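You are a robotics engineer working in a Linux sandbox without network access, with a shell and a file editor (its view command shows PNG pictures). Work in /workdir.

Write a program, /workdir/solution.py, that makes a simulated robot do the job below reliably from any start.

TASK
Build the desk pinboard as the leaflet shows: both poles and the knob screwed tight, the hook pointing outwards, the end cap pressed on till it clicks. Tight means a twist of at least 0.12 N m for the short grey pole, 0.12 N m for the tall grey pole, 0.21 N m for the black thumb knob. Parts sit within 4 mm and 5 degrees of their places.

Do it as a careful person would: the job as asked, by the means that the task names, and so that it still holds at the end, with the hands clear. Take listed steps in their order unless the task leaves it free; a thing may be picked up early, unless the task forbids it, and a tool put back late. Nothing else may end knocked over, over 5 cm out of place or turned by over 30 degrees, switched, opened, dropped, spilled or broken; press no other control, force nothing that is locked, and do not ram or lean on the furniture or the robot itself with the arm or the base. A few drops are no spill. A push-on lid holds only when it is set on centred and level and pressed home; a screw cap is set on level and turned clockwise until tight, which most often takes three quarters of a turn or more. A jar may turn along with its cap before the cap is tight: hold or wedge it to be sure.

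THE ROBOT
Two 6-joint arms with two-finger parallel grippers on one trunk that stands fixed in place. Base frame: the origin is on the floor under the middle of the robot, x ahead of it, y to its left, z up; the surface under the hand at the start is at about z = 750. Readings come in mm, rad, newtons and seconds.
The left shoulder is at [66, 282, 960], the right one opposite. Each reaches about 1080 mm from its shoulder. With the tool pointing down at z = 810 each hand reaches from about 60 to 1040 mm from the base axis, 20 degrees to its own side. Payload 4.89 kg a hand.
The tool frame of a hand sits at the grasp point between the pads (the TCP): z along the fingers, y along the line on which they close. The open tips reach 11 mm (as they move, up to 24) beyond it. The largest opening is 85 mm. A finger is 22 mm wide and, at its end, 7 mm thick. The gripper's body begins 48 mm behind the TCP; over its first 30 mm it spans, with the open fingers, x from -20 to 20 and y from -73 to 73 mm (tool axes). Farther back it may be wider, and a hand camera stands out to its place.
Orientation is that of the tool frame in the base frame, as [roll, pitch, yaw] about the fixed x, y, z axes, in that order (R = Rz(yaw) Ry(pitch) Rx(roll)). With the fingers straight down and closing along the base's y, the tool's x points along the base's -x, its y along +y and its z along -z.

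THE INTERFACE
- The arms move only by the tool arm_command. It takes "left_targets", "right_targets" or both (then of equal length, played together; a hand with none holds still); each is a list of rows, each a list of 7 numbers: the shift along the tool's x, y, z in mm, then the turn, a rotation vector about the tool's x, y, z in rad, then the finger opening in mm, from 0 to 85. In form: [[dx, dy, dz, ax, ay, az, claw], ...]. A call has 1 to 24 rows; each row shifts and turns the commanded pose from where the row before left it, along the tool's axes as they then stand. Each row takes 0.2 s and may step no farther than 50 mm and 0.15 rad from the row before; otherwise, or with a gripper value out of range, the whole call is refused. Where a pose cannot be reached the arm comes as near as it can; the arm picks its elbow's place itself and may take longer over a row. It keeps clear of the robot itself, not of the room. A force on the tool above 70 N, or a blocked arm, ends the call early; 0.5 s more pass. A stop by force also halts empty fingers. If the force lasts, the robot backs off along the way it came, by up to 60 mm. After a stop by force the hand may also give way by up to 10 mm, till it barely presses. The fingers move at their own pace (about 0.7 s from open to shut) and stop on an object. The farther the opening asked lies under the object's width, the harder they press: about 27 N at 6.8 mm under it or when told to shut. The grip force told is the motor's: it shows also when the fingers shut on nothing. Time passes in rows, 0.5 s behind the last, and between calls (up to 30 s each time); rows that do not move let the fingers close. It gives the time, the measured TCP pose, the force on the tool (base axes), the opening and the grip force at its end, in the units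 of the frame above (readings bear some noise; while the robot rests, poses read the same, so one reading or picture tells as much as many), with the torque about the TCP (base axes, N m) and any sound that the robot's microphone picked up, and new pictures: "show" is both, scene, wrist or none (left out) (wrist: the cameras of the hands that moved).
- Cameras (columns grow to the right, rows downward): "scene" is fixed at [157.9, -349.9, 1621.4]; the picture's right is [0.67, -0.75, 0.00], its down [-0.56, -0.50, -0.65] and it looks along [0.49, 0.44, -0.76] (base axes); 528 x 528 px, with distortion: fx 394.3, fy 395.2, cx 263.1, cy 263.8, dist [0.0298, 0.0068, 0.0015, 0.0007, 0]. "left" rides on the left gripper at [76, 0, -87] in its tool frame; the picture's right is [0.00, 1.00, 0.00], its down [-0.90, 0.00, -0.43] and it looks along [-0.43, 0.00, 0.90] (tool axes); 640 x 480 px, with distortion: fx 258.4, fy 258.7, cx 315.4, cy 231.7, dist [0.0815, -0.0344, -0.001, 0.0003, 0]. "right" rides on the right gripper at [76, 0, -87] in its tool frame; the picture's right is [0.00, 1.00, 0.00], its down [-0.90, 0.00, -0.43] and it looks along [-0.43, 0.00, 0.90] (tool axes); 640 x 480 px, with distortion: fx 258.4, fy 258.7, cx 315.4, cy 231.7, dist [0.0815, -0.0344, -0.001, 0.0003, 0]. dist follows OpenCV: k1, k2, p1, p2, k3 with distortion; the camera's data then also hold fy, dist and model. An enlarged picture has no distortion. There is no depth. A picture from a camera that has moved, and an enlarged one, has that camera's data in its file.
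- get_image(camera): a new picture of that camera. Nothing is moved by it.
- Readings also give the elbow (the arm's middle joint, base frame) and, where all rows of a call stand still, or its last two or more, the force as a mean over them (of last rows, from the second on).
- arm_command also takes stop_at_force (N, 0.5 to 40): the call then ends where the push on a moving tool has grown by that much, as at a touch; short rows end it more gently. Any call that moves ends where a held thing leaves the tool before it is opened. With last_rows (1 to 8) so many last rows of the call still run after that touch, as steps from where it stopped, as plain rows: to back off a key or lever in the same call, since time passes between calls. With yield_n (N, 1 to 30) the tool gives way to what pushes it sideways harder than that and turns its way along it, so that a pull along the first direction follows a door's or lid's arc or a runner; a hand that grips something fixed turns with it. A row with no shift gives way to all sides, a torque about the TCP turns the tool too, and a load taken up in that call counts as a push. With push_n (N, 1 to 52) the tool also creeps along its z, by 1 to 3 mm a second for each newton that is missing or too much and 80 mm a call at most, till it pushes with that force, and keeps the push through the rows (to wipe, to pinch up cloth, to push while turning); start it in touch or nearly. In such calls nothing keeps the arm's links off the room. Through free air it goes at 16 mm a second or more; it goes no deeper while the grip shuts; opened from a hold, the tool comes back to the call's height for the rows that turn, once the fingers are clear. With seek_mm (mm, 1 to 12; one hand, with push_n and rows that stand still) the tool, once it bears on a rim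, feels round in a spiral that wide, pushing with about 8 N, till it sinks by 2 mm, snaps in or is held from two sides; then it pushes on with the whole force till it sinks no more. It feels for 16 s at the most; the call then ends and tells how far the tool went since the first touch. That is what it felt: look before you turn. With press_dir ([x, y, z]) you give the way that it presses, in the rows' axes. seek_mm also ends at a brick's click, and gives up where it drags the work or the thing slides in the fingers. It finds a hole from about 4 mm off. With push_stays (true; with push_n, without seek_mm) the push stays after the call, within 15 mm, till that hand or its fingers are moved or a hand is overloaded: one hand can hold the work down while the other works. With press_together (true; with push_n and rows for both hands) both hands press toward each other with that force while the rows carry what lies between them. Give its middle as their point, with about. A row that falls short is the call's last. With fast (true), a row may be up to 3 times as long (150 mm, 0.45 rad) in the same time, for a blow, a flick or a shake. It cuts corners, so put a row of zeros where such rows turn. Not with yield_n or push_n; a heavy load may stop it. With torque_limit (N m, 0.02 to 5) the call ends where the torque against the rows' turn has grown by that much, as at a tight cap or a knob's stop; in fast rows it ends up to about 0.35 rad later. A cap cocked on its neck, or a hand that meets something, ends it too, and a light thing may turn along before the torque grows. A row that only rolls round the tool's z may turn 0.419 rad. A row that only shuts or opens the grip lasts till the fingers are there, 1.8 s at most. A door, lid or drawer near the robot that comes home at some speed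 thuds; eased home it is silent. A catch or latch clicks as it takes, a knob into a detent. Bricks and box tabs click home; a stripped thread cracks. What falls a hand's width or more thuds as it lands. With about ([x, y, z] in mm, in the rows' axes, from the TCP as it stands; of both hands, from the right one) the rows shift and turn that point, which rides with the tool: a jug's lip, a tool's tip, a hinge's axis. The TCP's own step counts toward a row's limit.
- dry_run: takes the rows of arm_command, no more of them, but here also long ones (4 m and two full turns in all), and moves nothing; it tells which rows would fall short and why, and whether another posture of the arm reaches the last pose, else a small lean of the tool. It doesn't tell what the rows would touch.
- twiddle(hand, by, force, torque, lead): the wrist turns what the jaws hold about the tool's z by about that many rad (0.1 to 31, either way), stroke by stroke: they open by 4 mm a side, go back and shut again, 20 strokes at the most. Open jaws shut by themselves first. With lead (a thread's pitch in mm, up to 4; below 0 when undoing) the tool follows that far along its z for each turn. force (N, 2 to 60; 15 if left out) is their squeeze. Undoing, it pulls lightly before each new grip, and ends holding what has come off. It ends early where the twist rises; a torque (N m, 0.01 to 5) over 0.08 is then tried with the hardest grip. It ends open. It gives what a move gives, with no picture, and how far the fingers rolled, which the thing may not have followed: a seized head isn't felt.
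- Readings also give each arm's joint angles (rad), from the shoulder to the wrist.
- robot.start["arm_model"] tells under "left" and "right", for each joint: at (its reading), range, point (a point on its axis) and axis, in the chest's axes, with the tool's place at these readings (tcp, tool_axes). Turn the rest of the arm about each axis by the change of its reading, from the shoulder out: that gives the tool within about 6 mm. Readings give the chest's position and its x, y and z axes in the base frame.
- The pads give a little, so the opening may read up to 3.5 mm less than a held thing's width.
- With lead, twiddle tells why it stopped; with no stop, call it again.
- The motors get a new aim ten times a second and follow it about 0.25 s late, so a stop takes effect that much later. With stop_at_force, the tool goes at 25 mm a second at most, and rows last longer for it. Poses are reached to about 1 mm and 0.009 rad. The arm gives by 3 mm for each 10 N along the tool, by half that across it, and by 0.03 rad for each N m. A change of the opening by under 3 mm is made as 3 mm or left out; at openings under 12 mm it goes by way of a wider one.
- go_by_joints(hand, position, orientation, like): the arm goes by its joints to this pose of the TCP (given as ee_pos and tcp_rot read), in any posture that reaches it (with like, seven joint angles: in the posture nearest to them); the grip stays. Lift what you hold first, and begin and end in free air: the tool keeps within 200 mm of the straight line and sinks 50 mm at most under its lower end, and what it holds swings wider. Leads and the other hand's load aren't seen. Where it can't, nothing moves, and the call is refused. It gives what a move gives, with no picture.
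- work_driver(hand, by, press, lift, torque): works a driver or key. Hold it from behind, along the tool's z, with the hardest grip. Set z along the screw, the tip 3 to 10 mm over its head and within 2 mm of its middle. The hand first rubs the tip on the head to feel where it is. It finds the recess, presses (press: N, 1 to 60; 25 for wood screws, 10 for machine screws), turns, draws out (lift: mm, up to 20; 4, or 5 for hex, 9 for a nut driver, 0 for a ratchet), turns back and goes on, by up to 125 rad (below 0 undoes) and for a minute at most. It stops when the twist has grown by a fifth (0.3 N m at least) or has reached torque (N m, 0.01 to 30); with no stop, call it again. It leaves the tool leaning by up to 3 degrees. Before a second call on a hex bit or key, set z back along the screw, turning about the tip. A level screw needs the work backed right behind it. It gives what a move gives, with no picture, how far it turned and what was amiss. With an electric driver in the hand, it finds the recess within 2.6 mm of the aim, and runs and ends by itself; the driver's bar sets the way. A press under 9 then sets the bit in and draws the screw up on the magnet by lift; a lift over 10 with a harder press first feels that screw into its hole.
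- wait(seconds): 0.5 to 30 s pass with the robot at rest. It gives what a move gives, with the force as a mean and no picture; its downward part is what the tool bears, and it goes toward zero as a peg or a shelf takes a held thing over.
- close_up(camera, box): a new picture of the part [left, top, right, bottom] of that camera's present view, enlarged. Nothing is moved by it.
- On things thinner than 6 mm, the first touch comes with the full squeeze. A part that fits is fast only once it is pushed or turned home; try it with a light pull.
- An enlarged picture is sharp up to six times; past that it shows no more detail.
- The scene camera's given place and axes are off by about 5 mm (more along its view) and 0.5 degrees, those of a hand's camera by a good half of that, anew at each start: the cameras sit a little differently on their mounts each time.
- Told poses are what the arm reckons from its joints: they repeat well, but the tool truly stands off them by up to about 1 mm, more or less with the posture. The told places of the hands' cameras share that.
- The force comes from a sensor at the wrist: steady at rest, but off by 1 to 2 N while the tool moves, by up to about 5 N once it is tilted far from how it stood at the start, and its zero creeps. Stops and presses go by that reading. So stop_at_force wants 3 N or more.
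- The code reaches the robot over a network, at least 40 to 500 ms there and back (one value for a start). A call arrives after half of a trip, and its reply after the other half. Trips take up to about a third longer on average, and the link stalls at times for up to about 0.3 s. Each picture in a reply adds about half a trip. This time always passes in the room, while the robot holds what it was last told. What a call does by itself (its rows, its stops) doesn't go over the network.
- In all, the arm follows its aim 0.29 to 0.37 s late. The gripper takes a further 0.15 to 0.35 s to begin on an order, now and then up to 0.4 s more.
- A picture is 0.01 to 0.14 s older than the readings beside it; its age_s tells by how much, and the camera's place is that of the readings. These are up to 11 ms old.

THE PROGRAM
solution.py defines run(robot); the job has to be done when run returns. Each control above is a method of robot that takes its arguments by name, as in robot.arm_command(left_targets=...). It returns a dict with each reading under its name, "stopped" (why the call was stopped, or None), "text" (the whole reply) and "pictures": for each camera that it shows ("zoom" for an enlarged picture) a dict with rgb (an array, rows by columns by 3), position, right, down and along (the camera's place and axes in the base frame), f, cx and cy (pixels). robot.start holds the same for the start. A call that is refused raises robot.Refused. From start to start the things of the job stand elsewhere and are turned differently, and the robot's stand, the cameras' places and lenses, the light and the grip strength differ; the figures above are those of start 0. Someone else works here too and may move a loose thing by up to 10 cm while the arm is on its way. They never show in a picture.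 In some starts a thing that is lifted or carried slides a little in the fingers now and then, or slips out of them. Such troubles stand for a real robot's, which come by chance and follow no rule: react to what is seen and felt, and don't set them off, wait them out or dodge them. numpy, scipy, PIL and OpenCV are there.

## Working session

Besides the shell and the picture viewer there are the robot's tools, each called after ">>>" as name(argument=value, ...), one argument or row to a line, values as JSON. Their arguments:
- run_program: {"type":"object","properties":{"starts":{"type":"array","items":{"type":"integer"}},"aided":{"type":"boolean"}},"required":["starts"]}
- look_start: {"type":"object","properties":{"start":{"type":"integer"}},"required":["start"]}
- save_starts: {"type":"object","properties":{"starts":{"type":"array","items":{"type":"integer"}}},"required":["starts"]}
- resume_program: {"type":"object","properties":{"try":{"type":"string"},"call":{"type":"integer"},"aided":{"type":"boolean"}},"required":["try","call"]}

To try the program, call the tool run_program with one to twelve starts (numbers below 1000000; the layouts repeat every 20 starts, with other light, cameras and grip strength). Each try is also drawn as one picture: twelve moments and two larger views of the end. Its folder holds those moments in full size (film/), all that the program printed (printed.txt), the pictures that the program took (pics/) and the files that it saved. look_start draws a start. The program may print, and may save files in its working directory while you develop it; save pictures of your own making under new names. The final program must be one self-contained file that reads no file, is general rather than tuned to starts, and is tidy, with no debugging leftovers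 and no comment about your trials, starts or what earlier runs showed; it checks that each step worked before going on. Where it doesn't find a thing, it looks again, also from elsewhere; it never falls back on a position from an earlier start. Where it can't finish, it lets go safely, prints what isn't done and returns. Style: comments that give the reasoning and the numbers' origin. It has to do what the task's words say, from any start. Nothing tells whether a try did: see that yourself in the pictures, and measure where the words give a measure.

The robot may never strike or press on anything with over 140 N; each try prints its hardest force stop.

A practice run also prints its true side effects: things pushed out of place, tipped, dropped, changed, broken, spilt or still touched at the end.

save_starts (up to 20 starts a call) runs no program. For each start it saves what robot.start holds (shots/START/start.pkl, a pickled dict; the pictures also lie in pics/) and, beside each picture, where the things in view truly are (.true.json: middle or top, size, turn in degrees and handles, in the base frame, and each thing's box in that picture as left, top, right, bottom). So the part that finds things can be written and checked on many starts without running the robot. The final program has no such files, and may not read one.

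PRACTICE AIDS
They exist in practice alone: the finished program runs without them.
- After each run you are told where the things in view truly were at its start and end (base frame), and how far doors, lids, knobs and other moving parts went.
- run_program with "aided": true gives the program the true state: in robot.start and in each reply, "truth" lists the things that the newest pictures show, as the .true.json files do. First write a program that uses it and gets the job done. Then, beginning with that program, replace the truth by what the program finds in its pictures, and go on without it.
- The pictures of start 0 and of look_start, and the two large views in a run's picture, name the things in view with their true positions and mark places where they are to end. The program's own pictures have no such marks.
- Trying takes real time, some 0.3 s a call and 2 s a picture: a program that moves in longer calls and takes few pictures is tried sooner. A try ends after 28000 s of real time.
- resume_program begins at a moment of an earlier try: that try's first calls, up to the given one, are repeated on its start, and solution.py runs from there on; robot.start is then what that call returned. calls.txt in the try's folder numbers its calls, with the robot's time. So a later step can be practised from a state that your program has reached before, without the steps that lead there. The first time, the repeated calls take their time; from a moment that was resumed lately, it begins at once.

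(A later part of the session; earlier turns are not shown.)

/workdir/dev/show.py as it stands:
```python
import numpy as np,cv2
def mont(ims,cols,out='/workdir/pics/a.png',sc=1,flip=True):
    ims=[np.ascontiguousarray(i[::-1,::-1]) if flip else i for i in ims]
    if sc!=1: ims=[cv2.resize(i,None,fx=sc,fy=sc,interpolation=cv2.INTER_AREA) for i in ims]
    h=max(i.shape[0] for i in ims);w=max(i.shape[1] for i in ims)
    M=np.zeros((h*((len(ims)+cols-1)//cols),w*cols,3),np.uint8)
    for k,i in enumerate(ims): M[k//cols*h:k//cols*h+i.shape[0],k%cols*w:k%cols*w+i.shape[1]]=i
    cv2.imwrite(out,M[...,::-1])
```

```bash
cd /workdir && cat dev/exp.py dev/trace.py dev/aid.py dev/lg.sh dev/m.py dev/t4.py build.sh tab.py; python3 tab.py | head -60
```

```text
# ---- experiment helpers
import pickle
LOG=open('log.txt','w')
np.set_printoptions(precision=2,suppress=True,linewidth=200)
def log(*a): print(*a,file=LOG,flush=True)
def ps(P): return f"{P[:3,3]} r{np.degrees(rotvec(P[:3,:3]))}"
def tpose(t,off=(0,0),z=750):
    R=turn(z=math.radians(t['yaw'])); return frame(np.array([*t['centre'][:2],z])+R@[*off,0],R)
def corners(solids):
    lo=np.min([s.low for s in solids],0); hi=np.max([s.high for s in solids],0)
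    return np.array([[x,y,z] for x in(lo[0],hi[0]) for y in(lo[1],hi[1]) for z in(lo[2],hi[2])])
N=[0]
def snap(tag,view,*bodies):
    im=view.rgb.copy()
    for pose,solids in bodies:
        for u,v in Edges(view,solids,pose,8).pixels: cv2.circle(im,(int(round(u*16)),int(round(v*16))),14,(255,0,0),-1,cv2.LINE_AA,4)
    N[0]+=1; cv2.imwrite(f'v{N[0]:03d}_{tag}.jpg',im[::-1,::-1,::-1])
def st(a,tag):
    r=a.reply; extra=[l for l in r['text'].split('\n') if not l.startswith(('left_','right_','chest','t:','left j','right j'))]
    log(f"  [{tag}] t{r['t']:.0f} p{a.pose[:3,3]} d_aim{a.pose[:3,3]-a.aim[:3,3]} F{a.force} T{a.torque} w{a.width} g{r[a.hand+'_gripper_force']} stop={r['stopped']} {extra}")
def calib(a,Q):
    views=[]; c=apply(Q,(0,-26,0))
    for yaw,dy in((0,0),(-85,0),(85,0),(0,100*a.side)):
        a.move(frame((c[0],c[1]+dy,1060),turn(z=math.radians(yaw))@DOWN),48)
        views.append(a.look(apply(Q,corners(LEDGE)),20))
    a.mount,Q,e=calibrate(LEDGE,Q,views,np.eye(4)); log('cal',a.hand,ps(a.mount),ps(Q),e)
    return Q
FLAT=(4,4,0.7,0,0,0.03)
def see(a,tag,solids,P,spread=FLAT,about=None,pts=None):
    vs=[a.look(apply(P,p)) for p in (pts or [corners(solids)])]
    f=fit(solids,P,vs,spread,about); log('see',tag,ps(f.pose),f'sup {f.support:.2f} n{f.count} shift',ps(inverse(P)@f.pose))
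    for v in vs: snap(tag,v,(f.pose,solids))
    return f.pose
def up(P,d): return shifted(P,(0,0,d))
def near(p,r): return np.array(p)+r*np.array([[1,1,1],[-1,-1,-1],[1,-1,0],[-1,1,0.]])

# ---- dev tracing
import time,traceback
_follow=Arm.follow
def follow(self,poses,**o):
    r=_follow(self,poses,**o)
    miss=np.linalg.norm((self.pose-poses[-1])[:3,3])
    if r or 'push_n' in o or (o and self.part) or (self.part and self.width<5) or miss>1.5 or 'sound' in self.reply['text']: st(self,f'{self.hand} n{len(poses)} {o} miss{miss:.1f}')
    return r
Arm.follow=follow
_grip=Arm.grip
def grip_(self,w):
    _grip(self,w)
    if w==0: st(self,'shut')
Arm.grip=grip_
def st(a,tag):
    r=a.reply; extra=[l[:110] for l in r['text'].split('\n') if not l.startswith(('left_','right_','chest','t:','left j','right j','stopped in row'))]
    rel=''
    if a.part and JOB: rel='rel '+ps(inverse(JOB[0].goal(a.part))@a.pose@a.in_hand)
    log(f"    [{tag}] t{r['t']:.0f} p{a.pose[:3,3]} F{a.force} T{np.array(r[a.hand+'_ft_torque'])} w{a.width} {rel} {'STOP '+r['stopped'][:75] if r['stopped'] else ''} {extra or ''}")
JOB=[]
_fit=fit
TAG=['']
def fit(solids,guess,views,spread,about=None,search=True):
    f=_fit(solids,guess,views,spread,about,search)
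    who=sys._getframe(1).f_code.co_name; who2=sys._getframe(2).f_code.co_name
    if who!='calibrate':
        tag=TAG[0].replace(' ','')+'_'+(who2 if who=='measure' else who).replace('measure_','')
        d=inverse(about if about is not None else frame(guess[:3,3])); 
        log(f'  fit v{N[0]+1} {tag} {ps(f.pose)} sup {f.support:.2f} n{f.count} shift',ps(d@f.pose@inverse(guess)@inverse(d)))
        dump(tag,solids,guess,views,spread,about,f)
        for v in views: snap(tag,v,(f.pose,solids))
    return f
import sys
def ser(solids): return [(type(s).__name__,s.__dict__) for s in solids]
def dump(tag,solids,guess,views,spread,about,f):
    vs=[dict(png=cv2.imencode('.png',v.rgb)[1],f=v.f,centre=v.centre,told=v.told,pose=v.pose,screens=[(p,ser(s)) for p,s in v.screens]) for v in views]
    pickle.dump(dict(solids=ser(solids),guess=guess,views=vs,spread=spread,about=about,fit=tuple(f)),open(f'f{N[0]+1:03d}_{tag}.pkl','wb'))
def wrapm(name):
    f=getattr(Job,name)
    def g(self,*a,**k):
        t=time.process_time(); r=f(self,*a,**k); dt=time.process_time()-t
        if name=='choose': log(f'  choose {a[0].name}: {r[0].hand} {r[1]} lean {math.degrees(math.acos(min(1,-r[2][2,2]))):.0f} roll {r[0].roll(r[3]@r[2]):.2f} ({dt:.1f}s)')
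        if name=='screw': st(a[0],'screwed')
        if name=='go' and dt>2: log(f'  go took {dt:.1f}')
        return r
    setattr(Job,name,g)
for n in('choose','screw','go'): wrapm(n)

NAMES={'ledge':('pen ledge',(0,26),750),'short pole':('short grey pole',(0,0),756),'tall pole':('tall grey pole',(0,0),756),'panel':('pink felt panel',(0,0),756),
'spacer':('purple spacer',(0,0),750),'hook':('headset hook',(23.3,0),750),'end cap':('cream end cap',(0,0),750),'shelf':('small maple shelf',(0,0),750),'knob':('black thumb knob',(0,0),750),'cup':('teal pen cup',(0,0),750)}
def room_from_truth(job,T):
    job.base.pose=tpose(T['pinboard base'],(0,23.3))
    for p in job.parts:
        n,o,z=NAMES[p.name]; p.pose=tpose(T[n],o,z)
    def other(S,P):
        t=Thing('o',S); t.pose=P; job.others.append(t)
    other(POLE_BLOCK,tpose(T['pole block'])); other(PANEL_REST,tpose(T['pink felt panel']))
    w=T['board wiper']['centre'] if 'board wiper' in T else [610,-485]
    other(WIPER,frame((w[0],w[1],750))); other(CARDS,frame((w[0]+140,w[1],750)))
    if 'pinboard leaflet' in T: other(LEAFLET,tpose(T['pinboard leaflet'],(0,-66))@frame(axes=turn(x=-.24)))
    other(LEAFLET,frame((w[0]+235,w[1]-195,750),turn(z=-math.pi/2)@turn(x=-.24)))
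    job.walls=[(np.eye(4),[Box((0,2000),(-2000,2000),(600,750))]),(np.eye(4),[Box((0,2000),(w[1]+1078,2000),(0,2500))]),(np.eye(4),[Box((w[0]+410,2000),(-2000,2000),(0,2500))])]
def search(self,part):
    log('SEARCH',part.name)
    r=self.robot.get_image(camera='scene'); T={t['name']:t for t in r['truth']}
    for h in('left','right'): T.update({t['name']:t for t in self.robot.get_image(camera=h)['truth']})
    n,o,z=NAMES[part.name]; log('  truth',T.get(n))
    if n in T: part.pose=tpose(T[n],o,z)
    if 'pole' in n and 'pole block' in T: self.others[0].pose=tpose(T['pole block'])
    if 'panel' in n: self.others[1].pose=tpose(T[n])
Job.search=search
def run(robot):
    job=Job(robot); JOB.append(job)
    T={t['name']:t for t in robot.start['truth']}
    for a in job.arms:
        a.move(frame((620,250*a.side,1200),DOWN),48); T.update({t['name']:t for t in robot.get_image(camera=a.hand)['truth']}); a.move(job.home(a),48)
    room_from_truth(job,T)
    for a in job.arms:
        job.parts[0].pose=calib(a,job.parts[0].pose); a.move(job.home(a),48)
    for part in job.parts:
        TAG[0]=part.name; log('=====',part.name)
        for k in range(2):
          try: job.fit_on(part); break
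          except Setback as e:
            log('SETBACK',e); print('SETBACK',e)
            job.search(part)
            if 'no grip' in str(e): return
            for a in job.arms:
                if a.part: snap('setback',a.look(apply(a.pose,Box(*[(-200,200)]*3).skin(200)))); return
#!/bin/sh
# lg.sh run [from-pattern [to-pattern]]
sed -n "/${2:-.}/,/${3:-NEVER}/p" /workdir/runs/$1/log.txt | sed -e 's/  */ /g; s/\[ /[/g; s/ \]/]/g; s/STOP stopped in row \([0-9]*\).*force on the tool changed.*/STOP\1/; s/{.stop_at_force.: /{/' | cut -c1-${W:-230}
import sys,glob,cv2
sys.path.insert(0,'/workdir/dev')
from show import mont
run=sys.argv[1]; cols=int(sys.argv[2]); sc=float(sys.argv[3])
fs=[f for p in sys.argv[4:] for f in sorted(glob.glob(f'/workdir/runs/{run}/v{p}*.jpg' if not p.isdigit() else f'/workdir/runs/{run}/v{int(p):03d}*.jpg'))]
ims=[]
for f in fs:
    im=cv2.imread(f)[...,::-1].copy(); cv2.putText(im,f.split('/')[-1][:-4],(5,20),0,0.7,(255,255,0),2); ims.append(im)
mont(ims,cols,sc=sc,flip=False)
from lib import *
import time,json,glob
exec(open('exp.py').read().replace("open('log.txt','w')","sys.stdout")); exec(open('aid.py').read())
class FR:
    def __init__(s,n): s.start=pickle.load(open(f'/workdir/shots/{n}/start.pkl','rb'))
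def truth(n):
    T={}
    for f in glob.glob(f'/workdir/shots/{n}/**/*.true.json',recursive=True):
        d=json.load(open(f)); d=d if isinstance(d,list) else d.get('things',d)
        T.update({t['name']:t for t in d})
    return T
if __name__=='__main__':
  for n in map(int,sys.argv[1:]):
    job=Job(FR(n)); room_from_truth(job,truth(n)); out=[]
    t=time.time()
    for part in job.parts:
        try:
            arm,hold,grip,start=job.choose(part)
            c1,_=best_spin(arm,part,part.pose,grip,HOVER,wide(hold),job.obstacles(arm,part))
            c2,g=best_spin(arm,part,job.goal(part),grip,part.entry+15,hold.width+12,job.obstacles(arm,part))
            out.append(f"{part.name[:5]} {arm.hand[0]}{part.holds.index(hold)} {math.degrees(math.acos(min(1,-grip[2,2]))):.0f}° {c1:.1f}/{c2:.1f}")
        except Setback as e: out.append(part.name+' FAIL')
        part.pose=job.goal(part); job.built.append(part)
    print(n,' | '.join(out),f'{time.time()-t:.0f}s')
#!/bin/sh
# usage: build.sh [extra files]; concatenates the sources (and extras) into solution.py
cd /workdir; cat src/*.py "$@" > solution.py; python3 -c "import ast;ast.parse(open('solution.py').read())"
import json,pickle,glob,numpy as np
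T={}
for i in range(20):
    d={}
    for c in ['scene','left','right']:
        for t in json.load(open(f'shots/{i}/pics/000_{c}.true.json'))['things']:
            d[t['name']]=t
    T[i]=d
names=sorted({n for d in T.values() for n in d})
for n in names:
    if any('yaw' not in T[i][n] for i in T if n in T[i]):
        print(n,[T[i][n] for i in T if n in T[i]][:2]); continue
    print(n, {tuple(T[i][n].get('size',())) for i in T if n in T[i]})
    print('   ',' '.join(f"{i}:({T[i][n]['centre'][0]:.0f},{T[i][n]['centre'][1]:.0f},{T[i][n]['centre'][2]:.0f},{T[i][n]['yaw']:.0f})" if n in T[i] else f'{i}:--' for i in T))
for i in range(20):
    s=pickle.load(open(f'shots/{i}/start.pkl','rb'))
    print(i,s['left_ee_pos'],s['left_tcp_rot'],s['right_ee_pos'],s['right_tcp_rot'],s['chest position'],[ (round(s['pictures'][c]['f']),s['pictures'][c]['rgb'].shape[:2]) for c in ['scene','left','right']])
black thumb knob {(32.0, 32.0, 21.0)}
    0:(505,-131,760,168) 1:(547,-110,760,5) 2:(489,-167,760,169) 3:(756,-368,760,64) 4:(727,-274,760,68) 5:(570,-160,760,-142) 6:(714,-212,760,-16) 7:(586,-230,760,89) 8:(596,-345,760,98) 9:(501,-397,760,160) 10:(737,-188,760,82) 11:(557,-175,760,-45) 12:(559,-316,760,68) 13:(764,-156,760,0) 14:(530,-173,760,81) 15:(608,-214,760,-19) 16:(690,-53,760,-19) 17:(513,-317,760,-147) 18:(593,-190,760,170) 19:(537,-156,760,-22)
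board wiper {(105.0, 45.0, 21.0)}
    0:(560,-485,760,4) 1:(460,-385,760,4) 2:(460,-485,760,4) 3:(560,-485,760,4) 4:(660,-385,760,4) 5:(560,-485,760,4) 6:(610,-485,760,4) 7:(660,-485,760,4) 8:(510,-435,760,4) 9:(560,-485,760,4) 10:(560,-485,760,4) 11:(560,-485,760,4) 12:-- 13:(610,-435,760,4) 14:(560,-485,760,4) 15:(610,-385,760,4) 16:(660,-385,760,4) 17:(560,-485,760,4) 18:(610,-385,760,4) 19:(510,-385,760,4)
brown kit box lid flap [{'name': 'brown kit box lid flap', 'centre': [640.0, -582.0, 751.0], 'handles': [[640.0, -567.0, 751.0]], 'moves': 'turns', 'axis': [1.0, 0.0, 0.0], 'pivot': [640.0, -604.0, 751.0], 'now': 0.0, 'shut_open': [90.0, 0.0], 'box': [146, 99, 211, 232]}]
cream end cap {(24.0, 24.0, 20.0)}
    0:(561,-156,760,-77) 1:(562,-44,760,51) 2:(574,-160,760,-55) 3:(578,-332,760,-85) 4:(708,-155,760,85) 5:(550,-348,760,-154) 6:(713,-159,760,71) 7:(592,-174,760,-146) 8:(490,-105,760,178) 9:(488,-193,760,104) 10:(630,-201,760,61) 11:(575,-327,760,-76) 12:(542,-158,760,-4) 13:(591,-333,760,90) 14:(661,-391,760,-147) 15:(639,-303,760,-31) 16:(709,-320,760,-1) 17:(576,-112,760,107) 18:(641,-118,760,-19) 19:(534,-60,760,23)
headset hook {(74.0, 27.0, 22.0)}
    0:(889,271,761,86) 1:(453,614,761,72) 2:(611,403,761,-129) 3:(549,497,761,-86) 4:(668,553,761,7) 5:(690,345,761,-104) 6:(723,323,761,-151) 7:(754,451,761,95) 8:(499,496,761,-21) 9:(713,322,761,-106) 10:(680,354,761,-100) 11:(868,200,761,93) 12:(887,148,761,124) 13:(723,588,761,-176) 14:(673,331,761,68) 15:(709,393,761,175) 16:(645,622,761,22) 17:(848,177,761,-155) 18:(742,505,761,-103) 19:(776,480,761,84)
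kit box leaflet {(420.0, 136.0, 290.0)}
    0:-- 1:-- 2:-- 3:(861,-680,895,-90) 4:-- 5:-- 6:-- 7:-- 8:-- 9:-- 10:-- 11:-- 12:-- 13:-- 14:-- 15:-- 16:-- 17:-- 18:-- 19:--
panel rest {(152.0, 56.0, 28.0)}
    0:(776,353,764,-89) 1:(557,499,764,-95) 2:(699,357,764,-93) 3:-- 4:(932,429,764,-96) 5:(828,332,764,-95) 6:(853,366,764,-72) 7:-- 8:(707,412,764,-80) 9:(817,330,764,-99) 10:(773,333,764,-99) 11:(663,297,764,-76) 12:(806,375,764,-90) 13:-- 14:(810,328,764,-85) 15:(807,445,764,-90) 16:-- 17:(761,357,764,-93) 18:-- 19:(647,487,764,-72)
pen ledge {(300.0, 82.0, 20.0)}
    0:(519,93,760,-87) 1:(433,171,760,-89) 2:(408,71,760,-90) 3:(530,-53,760,-84) 4:(623,181,760,96) 5:(529,60,760,-87) 6:(578,48,760,96) 7:(624,85,760,-91) 8:(482,99,760,-88) 9:(517,31,760,-90) 10:(528,-14,760,90) 11:(539,31,760,-91) 12:(586,33,760,-90) 13:(576,46,760,-89) 14:(516,41,760,-95) 15:(583,110,760,-91) 16:(622,141,760,-95) 17:(546,84,760,92) 18:(587,135,760,-94) 19:(489,150,760,-90)
pinboard base {(320.0, 100.0, 31.0)}
    0:(666,-25,765,-89) 1:(550,164,765,-92) 2:(570,43,765,-90) 3:(689,-26,765,-80) 4:(766,142,765,-87) 5:(648,74,765,-90) 6:(712,50,765,-90) 7:(761,55,765,-86) 8:(645,57,765,102) 9:(659,45,765,-89) 10:(657,74,765,95) 11:(682,-31,765,85) 12:(716,30,765,-93) 13:(699,68,765,-89) 14:(650,14,765,-95) 15:(722,104,765,-82) 16:(757,154,765,-87) 17:(684,8,765,-91) 18:(735,113,765,-95) 19:(602,146,765,-89)
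pinboard leaflet {(420.0, 136.0, 290.0)}
    0:(817,-101,895,-92) 1:(759,40,895,-90) 2:(739,-115,895,-90) 3:-- 4:(947,42,895,-94) 5:(845,-133,895,-91) 6:(909,-60,895,-90) 7:-- 8:(809,-10,895,-90) 9:(843,-152,895,-91) 10:(845,-50,895,-89) 11:(835,-135,895,-88) 12:(908,-135,895,-90) 13:(887,34,895,-88) 14:(838,-79,895,-92) 15:-- 16:(904,44,895,-89) 17:(855,-88,895,-92) 18:(909,40,895,-90) 19:(809,40,895,-90)
pink felt panel {(295.0, 25.0, 120.0)}
    0:(776,353,816,-89) 1:(557,499,816,-95) 2:(699,357,816,-93) 3:(748,347,816,-100) 4:(932,429,816,-96) 5:(828,332,816,-95) 6:(853,366,816,-72) 7:(922,345,816,-93) 8:(707,412,816,-80) 9:(817,330,816,-99) 10:(773,333,816,-99) 11:(663,297,816,-76) 12:(806,375,816,-90) 13:(860,411,816,-94) 14:(810,328,816,-85) 15:(807,445,816,-90) 16:(886,455,816,-89) 17:(761,357,816,-93) 18:(867,421,816,-98) 19:(647,487,816,-72)
pole block {(120.0, 60.0, 36.0)}
    0:(657,-297,768,-85) 1:(528,-231,768,-70) 2:(554,-319,768,-97) 3:(685,-295,768,-90) 4:(798,-135,768,-75) 5:(686,-291,768,-77) 6:(779,-337,768,-93) 7:(668,-209,768,-95) 8:(550,-235,768,-90) 9:(700,-322,768,-93) 10:(697,-311,768,-100) 11:(694,-294,768,-80) 12:(688,-327,768,-92) 13:(633,-216,768,-61) 14:(640,-280,768,-76) 15:(729,-153,768,-104) 16:(727,-160,768,-119) 17:(713,-311,768,-74) 18:(765,-231,768,-106) 19:(675,-148,768,-73)
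purple spacer {(24.0, 24.0, 45.0)}
    0:(492,-196,772,110) 1:(644,120,772,165) 2:(721,-380,772,-80) 3:(548,-284,772,-7) 4:(636,-39,772,-50) 5:(737,-130,772,174) 6:(803,0,772,-37) 7:(703,-386,772,61) 8:(480,-167,772,9) 9:(688,-183,772,112) 10:(636,-420,772,179) 11:(488,-275,772,-99) 12:(809,14,772,76) 13:(666,-357,772,-180) 14:(478,-261,772,-15) 15:(585,-264,772,86) 16:(598,-310,772,112) 17:(536,-200,772,167) 18:(716,-120,772,167) 19:(695,28,772,7)
short grey pole {(16.0, 16.0, 145.0)}
    0:(654,-265,828,-85) 1:(517,-201,828,-70) 2:(558,-287,828,-97) 3:(685,-263,828,-90) 4:(789,-104,828,-75) 5:(679,-260,828,-77) 6:(781,-305,828,-93) 7:(671,-177,828,-95) 8:(550,-203,828,-90) 9:(701,-290,828,-93) 10:(702,-279,828,-100) 11:(688,-263,828,-80) 12:(689,-295,828,-92) 13:(618,-188,828,-61) 14:(632,-249,828,-76) 15:(737,-122,828,-104) 16:(742,-132,828,-119) 17:(704,-281,828,-74) 18:(774,-200,828,-106) 19:(665,-117,828,-73)
small maple shelf {(120.0, 120.0, 23.0)}
    0:(565,354,761,-70) 1:(406,452,761,-50) 2:(453,311,761,16) 3:(573,361,761,63) 4:(671,423,761,-81) 5:(537,348,761,-10) 6:(690,435,761,-1) 7:(604,352,761,29) 8:(513,389,761,92) 9:(556,386,761,83) 10:(540,367,761,-164) 11:(522,415,761,-24) 12:(604,295,761,-112) 13:(698,368,761,77) 14:(540,376,761,8) 15:(592,363,761,-92) 16:(688,470,761,-116) 17:(619,322,761,10) 18:(595,497,761,-28) 19:(510,390,761,-92)
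tall grey pole {(16.0, 16.0, 202.0)}
    0:(660,-328,857,-85) 1:(539,-261,857,-70) 2:(550,-351,857,-97) 3:(685,-327,857,-90) 4:(806,-166,857,-75) 5:(693,-323,857,-77) 6:(778,-369,857,-93) 7:(665,-240,857,-95) 8:(550,-267,857,-90) 9:(698,-354,857,-93) 10:(692,-342,857,-100) 11:(699,-326,857,-80) 12:(687,-359,857,-92) 13:(649,-244,857,-61) 14:(648,-311,857,-76) 15:(721,-184,857,-104) 16:(711,-188,857,-119) 17:(722,-342,857,-74) 18:(756,-262,857,-106) 19:(684,-178,857,-73)
teal pen cup {(40.0, 40.0, 62.0)}
    0:(641,504,781,-143) 1:(722,462,781,-172) 2:(588,490,781,-78) 3:(872,237,781,176) 4:(787,543,781,108) 5:(550,510,781,102) 6:(621,295,781,83) 7:(664,513,781,-123) 8:(588,563,781,67) 9:(628,499,781,46) 10:(536,523,781,-11) 11:(774,501,781,26) 12:(722,292,781,81) 13:(783,503,781,-134) 14:(571,483,781,4) 15:(893,414,781,-43) 16:(784,638,781,-112) 17:(551,432,781,-15) 18:(765,610,781,-66) 19:(506,617,781,165)
yellow card pack {(76.0, 51.0, 20.0)}
    0:(700,-485,760,-6) 1:(600,-385,760,-6) 2:(600,-485,760,-6) 3:(700,-485,760,-6) 4:-- 5:(700,-485,760,-6) 6:(750,-485,760,-6) 7:-- 8:-- 9:(700,-485,760,-6) 10:(700,-485,760,-6) 11:(700,-485,760,-6) 12:-- 13:(750,-435,760,-6) 14:-- 15:-- 16:-- 17:(700,-485,760,-6) 18:-- 19:(650,-385,760,-6)
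0 [575.2, 307.6, 1113.7] [-3.141, 0.0, 3.141] [658.6, -239.6, 1082.3] [-3.14, 0.0, 3.141] [-0.1, 0.0, 960.1] [(394, (528, 528)), (258, (480, 640)), (258, (480, 640))]
1 [670.7, 423.3, 1096.9] [3.141, 0.0, 3.14] [548.0, -116.6, 1108.4] [-3.141, -0.002, 3.142] [0.0, 0.0, 960.1] [(662, (528, 528)), (258, (480, 640)), (258, (480, 640))]
2 [496.1, 261.1, 1081.8] [3.141, 0.0, -3.141] [565.6, -178.7, 1027.2] [3.14, 0.0, 3.142] [-0.1, -0.1, 960.0] [(698, (528, 528)), (258, (480, 640)), (258, (480, 640))]
3 [547.2, 121.8, 1108.1] [-3.142, 0.0, 3.141] [636.3, -403.7, 1021.6] [3.142, 0.002, 3.142] [0.0, 0.1, 960.0] [(632, (528, 528)), (258, (480, 640)), (258, (480, 640))]
4 [718.8, 353.0, 1019.7] [-3.141, 0.0, -3.141] [526.0, -194.6, 1110.0] [3.14, 0.002, 3.14] [-0.1, -0.0, 960.0] [(502, (528, 528)), (258, (480, 640)), (258, (480, 640))]
5 [675.3, 307.3, 1033.1] [3.142, 0.002, 3.142] [578.3, -179.3, 1033.1] [-3.14, -0.001, -3.136] [0.1, -0.0, 960.1] [(481, (528, 528)), (258, (480, 640)), (258, (480, 640))]
6 [656.1, 361.1, 1097.2] [3.141, 0.0, -3.142] [688.8, -260.4, 1027.4] [3.14, 0.0, 3.14] [0.0, -0.0, 959.9] [(413, (528, 528)), (258, (480, 640)), (258, (480, 640))]
7 [520.3, 208.0, 1104.7] [3.14, 0.0, 3.138] [511.5, -231.3, 1025.6] [3.141, 0.0, 3.138] [0.0, -0.0, 959.9] [(423, (528, 528)), (258, (480, 640)), (258, (480, 640))]
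8 [557.9, 284.3, 1069.8] [3.142, 0.0, -3.142] [531.4, -178.5, 1110.7] [3.14, 0.0, 3.14] [0.0, -0.1, 960.1] [(435, (528, 528)), (258, (480, 640)), (258, (480, 640))]
9 [586.6, 233.6, 1017.3] [-3.141, 0.0, -3.141] [669.4, -340.1, 1024.8] [-3.14, 0.0, 3.141] [-0.0, 0.2, 960.1] [(601, (528, 528)), (258, (480, 640)), (258, (480, 640))]
10 [642.9, 273.1, 1073.1] [3.142, 0.0, -3.141] [622.1, -283.2, 1118.6] [-3.142, 0.0, -3.141] [-0.1, -0.0, 959.9] [(386, (528, 528)), (258, (480, 640)), (258, (480, 640))]
11 [558.2, 218.0, 1037.6] [-3.141, 0.0, -3.141] [581.5, -288.7, 1051.6] [3.14, 0.0, 3.14] [0.1, 0.0, 959.8] [(520, (528, 528)), (258, (480, 640)), (258, (480, 640))]
12 [621.1, 271.7, 1102.1] [-3.139, -0.002, -3.141] [528.8, -187.1, 1093.1] [3.14, 0.0, 3.142] [0.0, -0.3, 959.9] [(570, (528, 528)), (258, (480, 640)), (258, (480, 640))]
13 [582.5, 343.2, 1108.9] [-3.141, -0.002, -3.141] [585.3, -195.7, 1081.4] [-3.142, 0.0, 3.14] [-0.1, 0.1, 960.0] [(505, (528, 528)), (258, (480, 640)), (258, (480, 640))]
14 [623.4, 278.3, 1118.5] [-3.142, 0.0, -3.141] [529.2, -185.6, 1061.9] [-3.141, 0.002, 3.14] [-0.1, -0.0, 959.9] [(698, (528, 528)), (258, (480, 640)), (258, (480, 640))]
15 [521.6, 327.9, 1065.6] [-3.142, 0.002, 3.14] [533.6, -171.3, 1116.5] [-3.141, 0.0, -3.14] [0.0, 0.1, 959.9] [(453, (528, 528)), (258, (480, 640)), (258, (480, 640))]
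16 [593.8, 355.4, 1121.4] [-3.141, 0.0, 3.141] [545.7, -127.8, 1059.2] [3.14, 0.0, -3.142] [0.0, 0.1, 960.0] [(529, (528, 528)), (258, (480, 640)), (258, (480, 640))]
17 [659.1, 226.3, 1057.2] [3.141, 0.0, 3.141] [591.3, -231.0, 1025.5] [-3.141, 0.0, -3.141] [0.0, 0.0, 960.1] [(510, (528, 528)), (258, (480, 640)), (258, (480, 640))]
18 [578.1, 371.4, 1112.4] [-3.142, 0.0, 3.142] [551.4, -100.7, 1077.2] [3.142, 0.0, 3.14] [-0.0, 0.1, 959.9] [(683, (528, 528)), (258, (480, 640)), (258, (480, 640))]
19 [592.5, 416.2, 1106.7] [3.141, 0.0, -3.142] [557.3, -62.7, 1026.1] [-3.141, 0.002, -3.141] [0.2, 0.0, 960.2] [(698, (528, 528)), (258, (480, 640)), (258, (480, 640))]
```

View /workdir/start0/pics/000_scene.png

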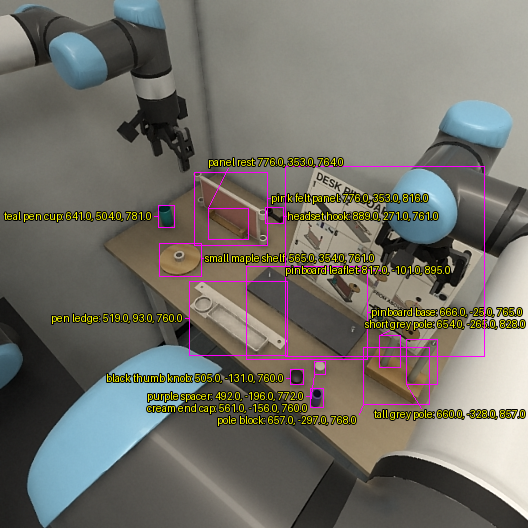

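```bash
cd /workdir && ./build.sh dev/exp.py dev/trace.py dev/aid.py
```

```text
(no output)
```

>>> run_program(
  starts=[9,13,0,4],
  aided=true,
)

```text
start 9: the program ran to its end; ended at 476 s after 145 calls; force stops 0; side effects: pb panel is still touched; picture: runs/013_start9/film.png
truly, at the start (base frame, mm): pinboard base middle [659.0, 45.0, 765.0], turned -89.0 degrees; pen ledge middle [517.0, 31.0, 760.0], turned -90.0 degrees; pink felt panel middle [817.0, 330.0, 816.0], turned -99.0 degrees; headset hook middle [713.0, 322.0, 761.0], turned -106.0 degrees; purple spacer middle [688.0, -183.0, 772.0], turned 112.0 degrees; small maple shelf middle [556.0, 386.0, 761.0], turned 83.0 degrees; teal pen cup middle [628.0, 499.0, 781.0], turned 46.0 degrees; short grey pole middle [701.0, -290.0, 828.0], turned -93.0 degrees; tall grey pole middle [698.0, -354.0, 857.0], turned -93.0 degrees; cream end cap middle [488.0, -193.0, 760.0], turned 104.0 degrees; black thumb knob middle [501.0, -397.0, 760.0], turned 160.0 degrees; pole block middle [700.0, -322.0, 768.0], turned -93.0 degrees; yellow card pack middle [700.0, -485.0, 760.0], turned -6.0 degrees; pinboard leaflet middle [843.0, -152.0, 895.0], turned -91.0 degrees; board wiper middle [560.0, -485.0, 760.0], turned 4.0 degrees; panel rest middle [817.0, 330.0, 764.0], turned -99.0 degrees
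truly, at the end (base frame, mm): pinboard base middle [659.0, 45.0, 765.0], turned -88.0 degrees; pen ledge middle [657.0, 45.0, 774.0], turned -88.0 degrees; pink felt panel middle [683.0, 46.0, 1040.0], turned 91.0 degrees; headset hook middle [713.0, 322.0, 761.0], turned -106.0 degrees; purple spacer middle [688.0, -183.0, 772.0], turned 112.0 degrees; small maple shelf middle [556.0, 386.0, 761.0], turned 83.0 degrees; teal pen cup middle [628.0, 499.0, 781.0], turned 46.0 degrees; short grey pole middle [679.0, 181.0, 840.0], turned -106.0 degrees; tall grey pole middle [686.0, -89.0, 869.0], turned -84.0 degrees; cream end cap middle [488.0, -193.0, 760.0], turned 104.0 degrees; black thumb knob middle [501.0, -397.0, 760.0], turned 160.0 degrees; pinboard leaflet middle [843.0, -152.0, 895.0], turned -91.0 degrees; panel rest middle [819.0, 330.0, 764.0], turned -99.0 degrees
truly, parts that move: brown kit box lid flap turns from 90 (shut) to 0 (open) degrees: 0 at the start, 0 to 0 on the way, 0 at the end
SETBACK the panel does not stay where it was seen
SETBACK the panel is not seen in the fingers

start 13: the program ran to its end; ended at 553 s after 262 calls; force stops 0; side effects: pb panel is still touched; picture: runs/013_start13/film.png
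truly, at the start (base frame, mm): pinboard base middle [699.0, 68.0, 765.0], turned -89.0 degrees; pen ledge middle [576.0, 46.0, 760.0], turned -89.0 degrees; pink felt panel middle [860.0, 411.0, 816.0], turned -94.0 degrees; headset hook middle [723.0, 588.0, 761.0], turned -176.0 degrees; purple spacer middle [666.0, -357.0, 772.0], turned -180.0 degrees; small maple shelf middle [698.0, 368.0, 761.0], turned 77.0 degrees; teal pen cup middle [783.0, 503.0, 781.0], turned -134.0 degrees; short grey pole middle [618.0, -188.0, 828.0], turned -61.0 degrees; tall grey pole middle [649.0, -244.0, 857.0], turned -61.0 degrees; cream end cap middle [591.0, -333.0, 760.0], turned 90.0 degrees; black thumb knob middle [764.0, -156.0, 760.0], turned 0.0 degrees; pole block middle [633.0, -216.0, 768.0], turned -61.0 degrees; board wiper middle [610.0, -435.0, 760.0], turned 4.0 degrees; yellow card pack middle [750.0, -435.0, 760.0], turned -6.0 degrees; pinboard leaflet middle [887.0, 34.0, 895.0], turned -88.0 degrees
truly, at the end (base frame, mm): pinboard base middle [700.0, 68.0, 765.0], turned -89.0 degrees; pen ledge middle [697.0, 69.0, 774.0], turned -89.0 degrees; pink felt panel middle [725.0, 72.0, 998.0], turned 91.0 degrees; headset hook middle [723.0, 588.0, 761.0], turned -176.0 degrees; purple spacer middle [666.0, -357.0, 772.0], turned -180.0 degrees; small maple shelf middle [698.0, 368.0, 761.0], turned 77.0 degrees; teal pen cup middle [783.0, 503.0, 781.0], turned -134.0 degrees; short grey pole middle [720.0, 203.0, 840.0], turned -49.0 degrees; tall grey pole middle [726.0, -67.0, 869.0], turned -48.0 degrees; cream end cap middle [591.0, -333.0, 760.0], turned 90.0 degrees; black thumb knob middle [764.0, -156.0, 760.0], turned 0.0 degrees;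 pinboard leaflet middle [887.0, 34.0, 895.0], turned -88.0 degrees; panel rest middle [860.0, 411.0, 764.0], turned -94.0 degrees; pole block middle [633.0, -216.0, 768.0], turned -61.0 degrees
truly, parts that move: brown kit box lid flap turns from 90 (shut) to 0 (open) degrees: 0 at the start, 0 to 0 on the way, 0 at the end
SETBACK the panel does not stay where it was seen
SETBACK the panel does not go down to its place

start 0: the program ran to its end; ended at 95 s after 60 calls; force stops 0; side effects: none; picture: runs/013_start0/film.png
truly, at the start (base frame, mm): pinboard base middle [666.0, -25.0, 765.0], turned -89.0 degrees; pen ledge middle [519.0, 93.0, 760.0], turned -87.0 degrees; pink felt panel middle [776.0, 353.0, 816.0], turned -89.0 degrees; headset hook middle [889.0, 271.0, 761.0], turned 86.0 degrees; purple spacer middle [492.0, -196.0, 772.0], turned 110.0 degrees; small maple shelf middle [565.0, 354.0, 761.0], turned -70.0 degrees; teal pen cup middle [641.0, 504.0, 781.0], turned -143.0 degrees; short grey pole middle [654.0, -265.0, 828.0], turned -85.0 degrees; tall grey pole middle [660.0, -328.0, 857.0], turned -85.0 degrees; cream end cap middle [561.0, -156.0, 760.0], turned -77.0 degrees; black thumb knob middle [505.0, -131.0, 760.0], turned 168.0 degrees; pinboard leaflet middle [817.0, -101.0, 895.0], turned -92.0 degrees; pole block middle [657.0, -297.0, 768.0], turned -85.0 degrees; yellow card pack middle [700.0, -485.0, 760.0], turned -6.0 degrees; panel rest middle [776.0, 353.0, 764.0], turned -89.0 degrees; board wiper middle [560.0, -485.0, 760.0], turned 4.0 degrees
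truly, at the end (base frame, mm): pinboard base middle [666.0, -25.0, 765.0], turned -89.0 degrees; pen ledge middle [664.0, -24.0, 774.0], turned -89.0 degrees; pink felt panel middle [776.0, 353.0, 816.0], turned -89.0 degrees; headset hook middle [889.0, 271.0, 761.0], turned 86.0 degrees; purple spacer middle [492.0, -196.0, 772.0], turned 110.0 degrees; small maple shelf middle [565.0, 354.0, 761.0], turned -70.0 degrees; teal pen cup middle [641.0, 504.0, 781.0], turned -143.0 degrees; short grey pole middle [661.0, -195.0, 823.0], turned -69.0 degrees; tall grey pole middle [660.0, -328.0, 857.0], turned -85.0 degrees; cream end cap middle [561.0, -156.0, 760.0], turned -77.0 degrees; black thumb knob middle [505.0, -131.0, 760.0], turned 168.0 degrees; pinboard leaflet middle [817.0, -101.0, 895.0], turned -92.0 degrees; pole block middle [657.0, -297.0, 768.0], turned -85.0 degrees; yellow card pack middle [700.0, -485.0, 760.0], turned -6.0 degrees; board wiper middle [560.0, -485.0, 760.0], turned 4.0 degrees
truly, parts that move: brown kit box lid flap turns from 90 (shut) to 0 (open) degrees: 0 at the start, 0 to 0 on the way, 0 at the end
SETBACK the right arm stopped on its way: stopped in row 7 (right hand): the held thing left the tool; the commanded pose is now the measured one

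start 4: the program ran to its end; ended at 573 s after 198 calls; force stops 0; side effects: pb panel is still touched; picture: runs/013_start4/film.png
truly, at the start (base frame, mm): pinboard base middle [766.0, 142.0, 765.0], turned -87.0 degrees; pen ledge middle [623.0, 181.0, 760.0], turned 96.0 degrees; pink felt panel middle [932.0, 429.0, 816.0], turned -96.0 degrees; headset hook middle [668.0, 553.0, 761.0], turned 7.0 degrees; purple spacer middle [636.0, -39.0, 772.0], turned -50.0 degrees; small maple shelf middle [671.0, 423.0, 761.0], turned -81.0 degrees; teal pen cup middle [787.0, 543.0, 781.0], turned 108.0 degrees; short grey pole middle [789.0, -104.0, 828.0], turned -75.0 degrees; tall grey pole middle [806.0, -166.0, 857.0], turned -75.0 degrees; cream end cap middle [708.0, -155.0, 760.0], turned 85.0 degrees; black thumb knob middle [727.0, -274.0, 760.0], turned 68.0 degrees; panel rest middle [932.0, 429.0, 764.0], turned -96.0 degrees; pinboard leaflet middle [947.0, 42.0, 895.0], turned -94.0 degrees; board wiper middle [660.0, -385.0, 760.0], turned 4.0 degrees; pole block middle [798.0, -135.0, 768.0], turned -75.0 degrees
truly, at the end (base frame, mm): pinboard base middle [766.0, 142.0, 765.0], turned -87.0 degrees; pen ledge middle [764.0, 141.0, 774.0], turned -87.0 degrees; pink felt panel middle [794.0, 143.0, 1000.0], turned 92.0 degrees; headset hook middle [668.0, 553.0, 761.0], turned 7.0 degrees; purple spacer middle [636.0, -39.0, 772.0], turned -50.0 degrees; small maple shelf middle [671.0, 423.0, 761.0], turned -81.0 degrees; teal pen cup middle [787.0, 543.0, 781.0], turned 108.0 degrees; short grey pole middle [782.0, 278.0, 840.0], turned -41.0 degrees; tall grey pole middle [796.0, 8.0, 869.0], turned -82.0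 degrees; cream end cap middle [708.0, -155.0, 760.0], turned 85.0 degrees; black thumb knob middle [727.0, -274.0, 760.0], turned 68.0 degrees; pinboard leaflet middle [947.0, 42.0, 895.0], turned -94.0 degrees; panel rest middle [932.0, 429.0, 764.0], turned -96.0 degrees; pole block middle [798.0, -135.0, 768.0], turned -75.0 degrees
truly, parts that move: brown kit box lid flap turns from 90 (shut) to 0 (open) degrees: 0 at the start, 0 to 0 on the way, 0 at the end
SETBACK the panel does not go down to its place
```

```bash
cd /workdir && W=200 dev/lg.sh 013_start9 "= panel" | head -40; echo ------; W=200 dev/lg.sh 013_start13 "= panel" | head -42; echo -----;  W=200 dev/lg.sh 013_start0 "= short" | head -30
```

```text
===== panel
 choose panel: left Hold(x=-38, y=0, floor=90, width=9, heading=0) lean 0 roll -1.41 (0.3s)
 [right n13 {} miss1.9] t413 p[401. -371.3 1199.] F[0. 1. 0.7] T[-0.17 0. 0.03] w49.9 
 fit v28 panel_loose [816.82 330.82 756.14] r[-0.09 -0.04 81.11] sup 0.39 n245 shift [-0.18 0.82 0.14] r[-0.04 -0.08 0.11]
SEARCH panel
 truth {'name': 'pink felt panel', 'centre': [817.0, 330.0, 816.0], 'size': [295.0, 25.0, 120.0], 'yaw': -99.0, 'tilt': 0, 'foot_top_z': [756.0, 876.0]}
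 choose panel: left Hold(x=-38, y=0, floor=90, width=9, heading=0) lean 0 roll -1.41 (0.3s)
 fit v29 panel_loose [816.75 330.91 756.11] r[-0.13 -0.09 81.21] sup 0.37 n244 shift [-0.25 0.91 0.11] r[-0.04 -0.14 0.21]
SEARCH panel
 truth {'name': 'pink felt panel', 'centre': [817.0, 330.0, 816.0], 'size': [295.0, 25.0, 120.0], 'yaw': -99.0, 'tilt': 0, 'foot_top_z': [756.0, 876.0]}
 choose panel: left Hold(x=-38, y=0, floor=90, width=9, heading=0) lean 0 roll -1.41 (0.3s)
 fit v30 panel_loose [816.79 330.82 756.13] r[-0.1 -0.07 81.16] sup 0.39 n245 shift [-0.21 0.82 0.13] r[-0.03 -0.11 0.16]
SEARCH panel
 truth {'name': 'pink felt panel', 'centre': [817.0, 330.0, 816.0], 'size': [295.0, 25.0, 120.0], 'yaw': -99.0, 'tilt': 0, 'foot_top_z': [756.0, 876.0]}
 choose panel: left Hold(x=-38, y=0, floor=90, width=9, heading=0) lean 0 roll -1.41 (0.3s)
 fit v31 panel_loose [816.74 330.81 756.12] r[-0.21 -0.14 81.26] sup 0.39 n246 shift [-0.26 0.81 0.12] r[-0.06 -0.22 0.26]
SEARCH panel
 truth {'name': 'pink felt panel', 'centre': [817.0, 330.0, 816.0], 'size': [295.0, 25.0, 120.0], 'yaw': -99.0, 'tilt': 0, 'foot_top_z': [756.0, 876.0]}
SETBACK the panel does not stay where it was seen
SEARCH panel
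 truth {'name': 'pink felt panel', 'centre': [817.0, 330.0, 816.0], 'size': [295.0, 25.0, 120.0], 'yaw': -99.0, 'tilt': 0, 'foot_top_z': [756.0, 876.0]}
 choose panel: left Hold(x=-38, y=0, floor=90, width=9, heading=0) lean 0 roll -1.41 (0.3s)
 fit v32 panel_loose [816.79 330.93 756.16] r[-0.08 -0.06 81.15] sup 0.39 n245 shift [-0.21 0.93 0.16] r[-0.02 -0.09 0.15]
SEARCH panel
 truth {'name': 'pink felt panel', 'centre': [817.0, 330.0, 816.0], 'size': [295.0, 25.0, 120.0], 'yaw': -99.0, 'tilt': 0, 'foot_top_z': [756.0, 876.0]}
 choose panel: left Hold(x=-38, y=0, floor=90, width=9, heading=0) lean 0 roll -1.41 (0.3s)
 fit v33 panel_loose [820.74 328.73 756.] r[-1.86 -0.36 80.79] sup 0.65 n333 shift [3.74 -1.27 0.] r[-1.09 -1.37 -0.2]
 [shut] t453 p[812. 294.1 870.5] F[-0.3 0.8 0.6] T[-0.26 0.07 0.] w9.1 
 fit v34 panel_held [819.64 324.03 808.01] r[-1.76 -0.33 80.4] sup 0.60 n145 shift [4.43 0.56 3.35] r[-0.21 -0.14 0.4]
 fit v35 panel_see_board [682.43 46.85 750.67] r[0. 0. -88.29] sup 0.71 n345 shift [0.92 0.71 -0.04] r[0. 0. 0.34]
 fit v37 panel_see_board [681.4 45.79 749.95] r[0. 0. -88.38] sup 0.81 n765 shift [-1.03 -1.07 -0.71] r[0. 0. -0.09]
 fit v39 panel_held [684.05 47.2 980.38] r[0.04 -1.11 -88.48] sup 0.48 n715 shift [1.61 0.08 0.29] r[-0.41 -0.92 -0.04]
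SETBACK the panel is not seen in the fingers
SEARCH panel
 truth {'name': 'pink felt panel', 'centre': [683.0, 46.0, 1040.0], 'size': [295.0, 25.0, 120.0], 'yaw': 91.0, 'tilt': 1, 'foot_top_z': [978.0, 1102.0]}
------
===== panel
 choose panel: left Hold(x=-38, y=0, floor=90, width=9, heading=0) lean 0 roll -1.39 (0.2s)
 [right n16 {} miss2.4] t357 p[398.7 -368.1 1200.8] F[-0.4 0.2 -0.7] T[0.02 -0.12 -0.01] w49.9 
 [left n20 {} miss2.4] t364 p[857.4 370.8 924.5] F[-0.1 0.8 0.2] T[-0.12 0. 0.04] w30.7 
 fit v28 panel_loose [860.81 411.32 756.04] r[-0.34 -0.03 86.44] sup 0.50 n192 shift [0.81 0.32 0.04] r[-0.21 -0.23 0.44]
SEARCH panel
 truth {'name': 'pink felt panel', 'centre': [860.0, 411.0, 816.0], 'size': [295.0, 25.0, 120.0], 'yaw': -94.0, 'tilt': 0, 'foot_top_z': [756.0, 876.0]}
 choose panel: left Hold(x=-38, y=0, floor=90, width=9, heading=0) lean 0 roll -1.39 (0.2s)
 fit v29 panel_loose [860.69 410.9 756.03] r[-0.35 -0.01 86.49] sup 0.53 n201 shift [0.69 -0.1 0.03] r[-0.22 -0.22 0.49]
SEARCH panel
 truth {'name': 'pink felt panel', 'centre': [860.0, 411.0, 816.0], 'size': [295.0, 25.0, 120.0], 'yaw': -94.0, 'tilt': 0, 'foot_top_z': [756.0, 876.0]}
 choose panel: left Hold(x=-38, y=0, floor=90, width=9, heading=0) lean 0 roll -1.39 (0.2s)
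 fit v30 panel_loose [860.66 410.87 756.05] r[-0.31 0.01 86.47] sup 0.52 n203 shift [0.66 -0.13 0.05] r[-0.21 -0.19 0.47]
SEARCH panel
 truth {'name': 'pink felt panel', 'centre': [860.0, 411.0, 816.0], 'size': [295.0, 25.0, 120.0], 'yaw': -94.0, 'tilt': 0, 'foot_top_z': [756.0, 876.0]}
 choose panel: left Hold(x=-38, y=0, floor=90, width=9, heading=0) lean 0 roll -1.39 (0.2s)
 fit v31 panel_loose [860.64 410.89 756.07] r[-0.3 0.01 86.47] sup 0.51 n203 shift [0.64 -0.11 0.07] r[-0.21 -0.18 0.47]
SEARCH panel
 truth {'name': 'pink felt panel', 'centre': [860.0, 411.0, 816.0], 'size': [295.0, 25.0, 120.0], 'yaw': -94.0, 'tilt': 0, 'foot_top_z': [756.0, 876.0]}
SETBACK the panel does not stay where it was seen
SEARCH panel
 truth {'name': 'pink felt panel', 'centre': [860.0, 411.0, 816.0], 'size': [295.0, 25.0, 120.0], 'yaw': -94.0, 'tilt': 0, 'foot_top_z': [756.0, 876.0]}
 choose panel: left Hold(x=-38, y=0, floor=90, width=9, heading=0) lean 0 roll -1.39 (0.2s)
 fit v32 panel_loose [860.7 410.88 756.05] r[-0.33 -0.01 86.48] sup 0.53 n202 shift [0.7 -0.12 0.05] r[-0.21 -0.21 0.48]
SEARCH panel
 truth {'name': 'pink felt panel', 'centre': [860.0, 411.0, 816.0], 'size': [295.0, 25.0, 120.0], 'yaw': -94.0, 'tilt': 0, 'foot_top_z': [756.0, 876.0]}
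 choose panel: left Hold(x=-38, y=0, floor=90, width=9, heading=0) lean 0 roll -1.39 (0.2s)
 fit v33 panel_loose [860.89 411. 756.01] r[-0.46 -0.14 86.6] sup 0.58 n198 shift [0.89 -0. 0.01] r[-0.22 -0.38 0.6]
 [shut] t380 p[858.2 373.3 870.1] F[-0.6 1.3 0.8] T[-0.08 -0.04 0.02] w9.3 
 fit v34 panel_held [860.93 406.61 808.28] r[-0.57 0.59 87.1] sup 0.53 n125 shift [3.45 -1.16 2.54] r[-0.37 0.32 -0.51]
 fit v35 panel_see_board [723.13 68.99 750.12] r[0. 0. -88.43] sup 0.67 n462 shift [0.43 1.37 0.33] r[0. 0. 0.29]
 fit v37 panel_see_board [721.78 66.98 748.71] r[0. 0. -88.68] sup 0.73 n837 shift [-1.34 -2.01 -1.4] r[0. 0. -0.25]
 fit v39 panel_held [724.82 69.39 979.41] r[0.15 -0.54 -88.3] sup 0.56 n826 shift [0.62 -0.08 -0.19] r[-0.24 -0.44 -0.22]
 [left n87 {6} miss185.5] t400 p[721.5 108.1 1064.7] F[-0.3 0.7 -1.] T[-0.05 -0.03 0.02] w9.3 rel [-0.73 0.73 183.11] r[0.55 -0.43 -0.04] STOP15
 [left n77 {6} miss184.5] t403 p[722.5 107.5 1064.4] F[-0.7 0.9 -0.3] T[-0.28 -0.02 -0.02] w9.3 rel [0.91 2.13 183.16] r[0.67 -0.94 0.24] STOP4
 [left n77 {6} miss183.5] t405 p[721.4 108.4 1063.4] F[-1.7 0.8 0.6] T[-0.32 0. -0.12] w9.3 rel [-1.15 0.68 181.77] r[0.55 -0.37 0.01] STOP5
 [left n76 {6} miss181.1] t408 p[720.5 109.1 1061.3] F[0. 2.2 -0.1] T[-0.12 -0.05 0.09] w8.7 rel [-1.88 0.17 179.67] r[0.67 -0.37 0.24] STOP5
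 [left n75 {6} miss179.8] t411 p[722. 109.1 1060.1] F[-0.4 0.5 -1.5] T[0.01 -0.02 0.03] w9.3 rel [-1.27 1.03 178.66] r[0.38 -0.65 0.13] STOP5
 [left n75 {6} miss178.8] t414 p[720.8 109.9 1058.7] F[0.3 0.6 -1.] T[0.02 0.06 0.02] w9.3 rel [-2.1 0.34 177.26] r[0.66 -0.65 0.01] STOP5
 [left n74 {6} miss177.0] t416 p[722.2 110.3 1057.3] F[-0.3 1.2 -1.1] T[-0.01 0.01 0.] w9.3 rel [-2.46 0.84 175.85] r[0.26 -0.65 -0.15] STOP4
 [left n74 {6} miss176.8] t419 p[721.2 110.8 1056.7] F[0.3 1.2 0.5] T[-0.13 0.02 0.06] w8.7 rel [-2.77 1. 175.34] r[0.67 -0.77 0.36] STOP5
 [left n74 {6} miss175.8] t422 p[720.6 110.9 1056.1] F[-0.5 2.7 1.1] T[-0.26 -0.01 -0.03] w8.7 rel [-3.34 -0.13 174.58] r[0.44 -0.54 0.25] STOP5
-----
===== short pole
 choose short pole: right Hold(x=0, y=0, floor=115, width=16, heading=0) lean 0 roll 0.73 (0.2s)
 [left n16 {} miss2.0] t78 p[400.6 371.1 1198.4] F[0.2 -0.2 -0.7] T[0. 0.04 0.] w60.5 
 fit v10 shortpole_loose [654.86 -265.51 755.94] r[-0.09 -0.02 -40.] sup 0.74 n336 shift [0.86 -0.51 -0.06] r[-0.08 0.01 0.]
 [shut] t90 p[655.1 -264.8 895.4] F[-0.4 -0.2 0.7] T[0.01 -0.06 0.02] w15.6 
 fit v11 shortpole_held [654.56 -265.28 810.22] r[-0.13 0.6 -40.] sup 0.81 n262 shift [-0.93 0.48 0.73] r[0.38 0.55 -0.]
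 [right n16 {} miss185.0] t94 p[668.1 -145.1 950.1] F[-0.5 -0.5 0.5] T[0.08 -0.09 0.] w0.0 rel [254.9 -23.07 42.56] r[-0.21 -0.55 77.94] STOP stopped in row 7 (right hand): the held thing left the too
SETBACK the right arm stopped on its way: stopped in row 7 (right hand): the held thing left the tool; the commanded pose is now the measured one
SEARCH short pole
 truth {'name': 'short grey pole', 'centre': [661.0, -200.0, 823.0], 'size': [16.0, 16.0, 145.0], 'yaw': -69.0, 'tilt': 2, 'foot_top_z': [750.0, 896.0]}
```

```bash
cd /workdir && python3 dev/m.py 013_start13 2 1 33 34 39 40
```

```text
(no output)
```

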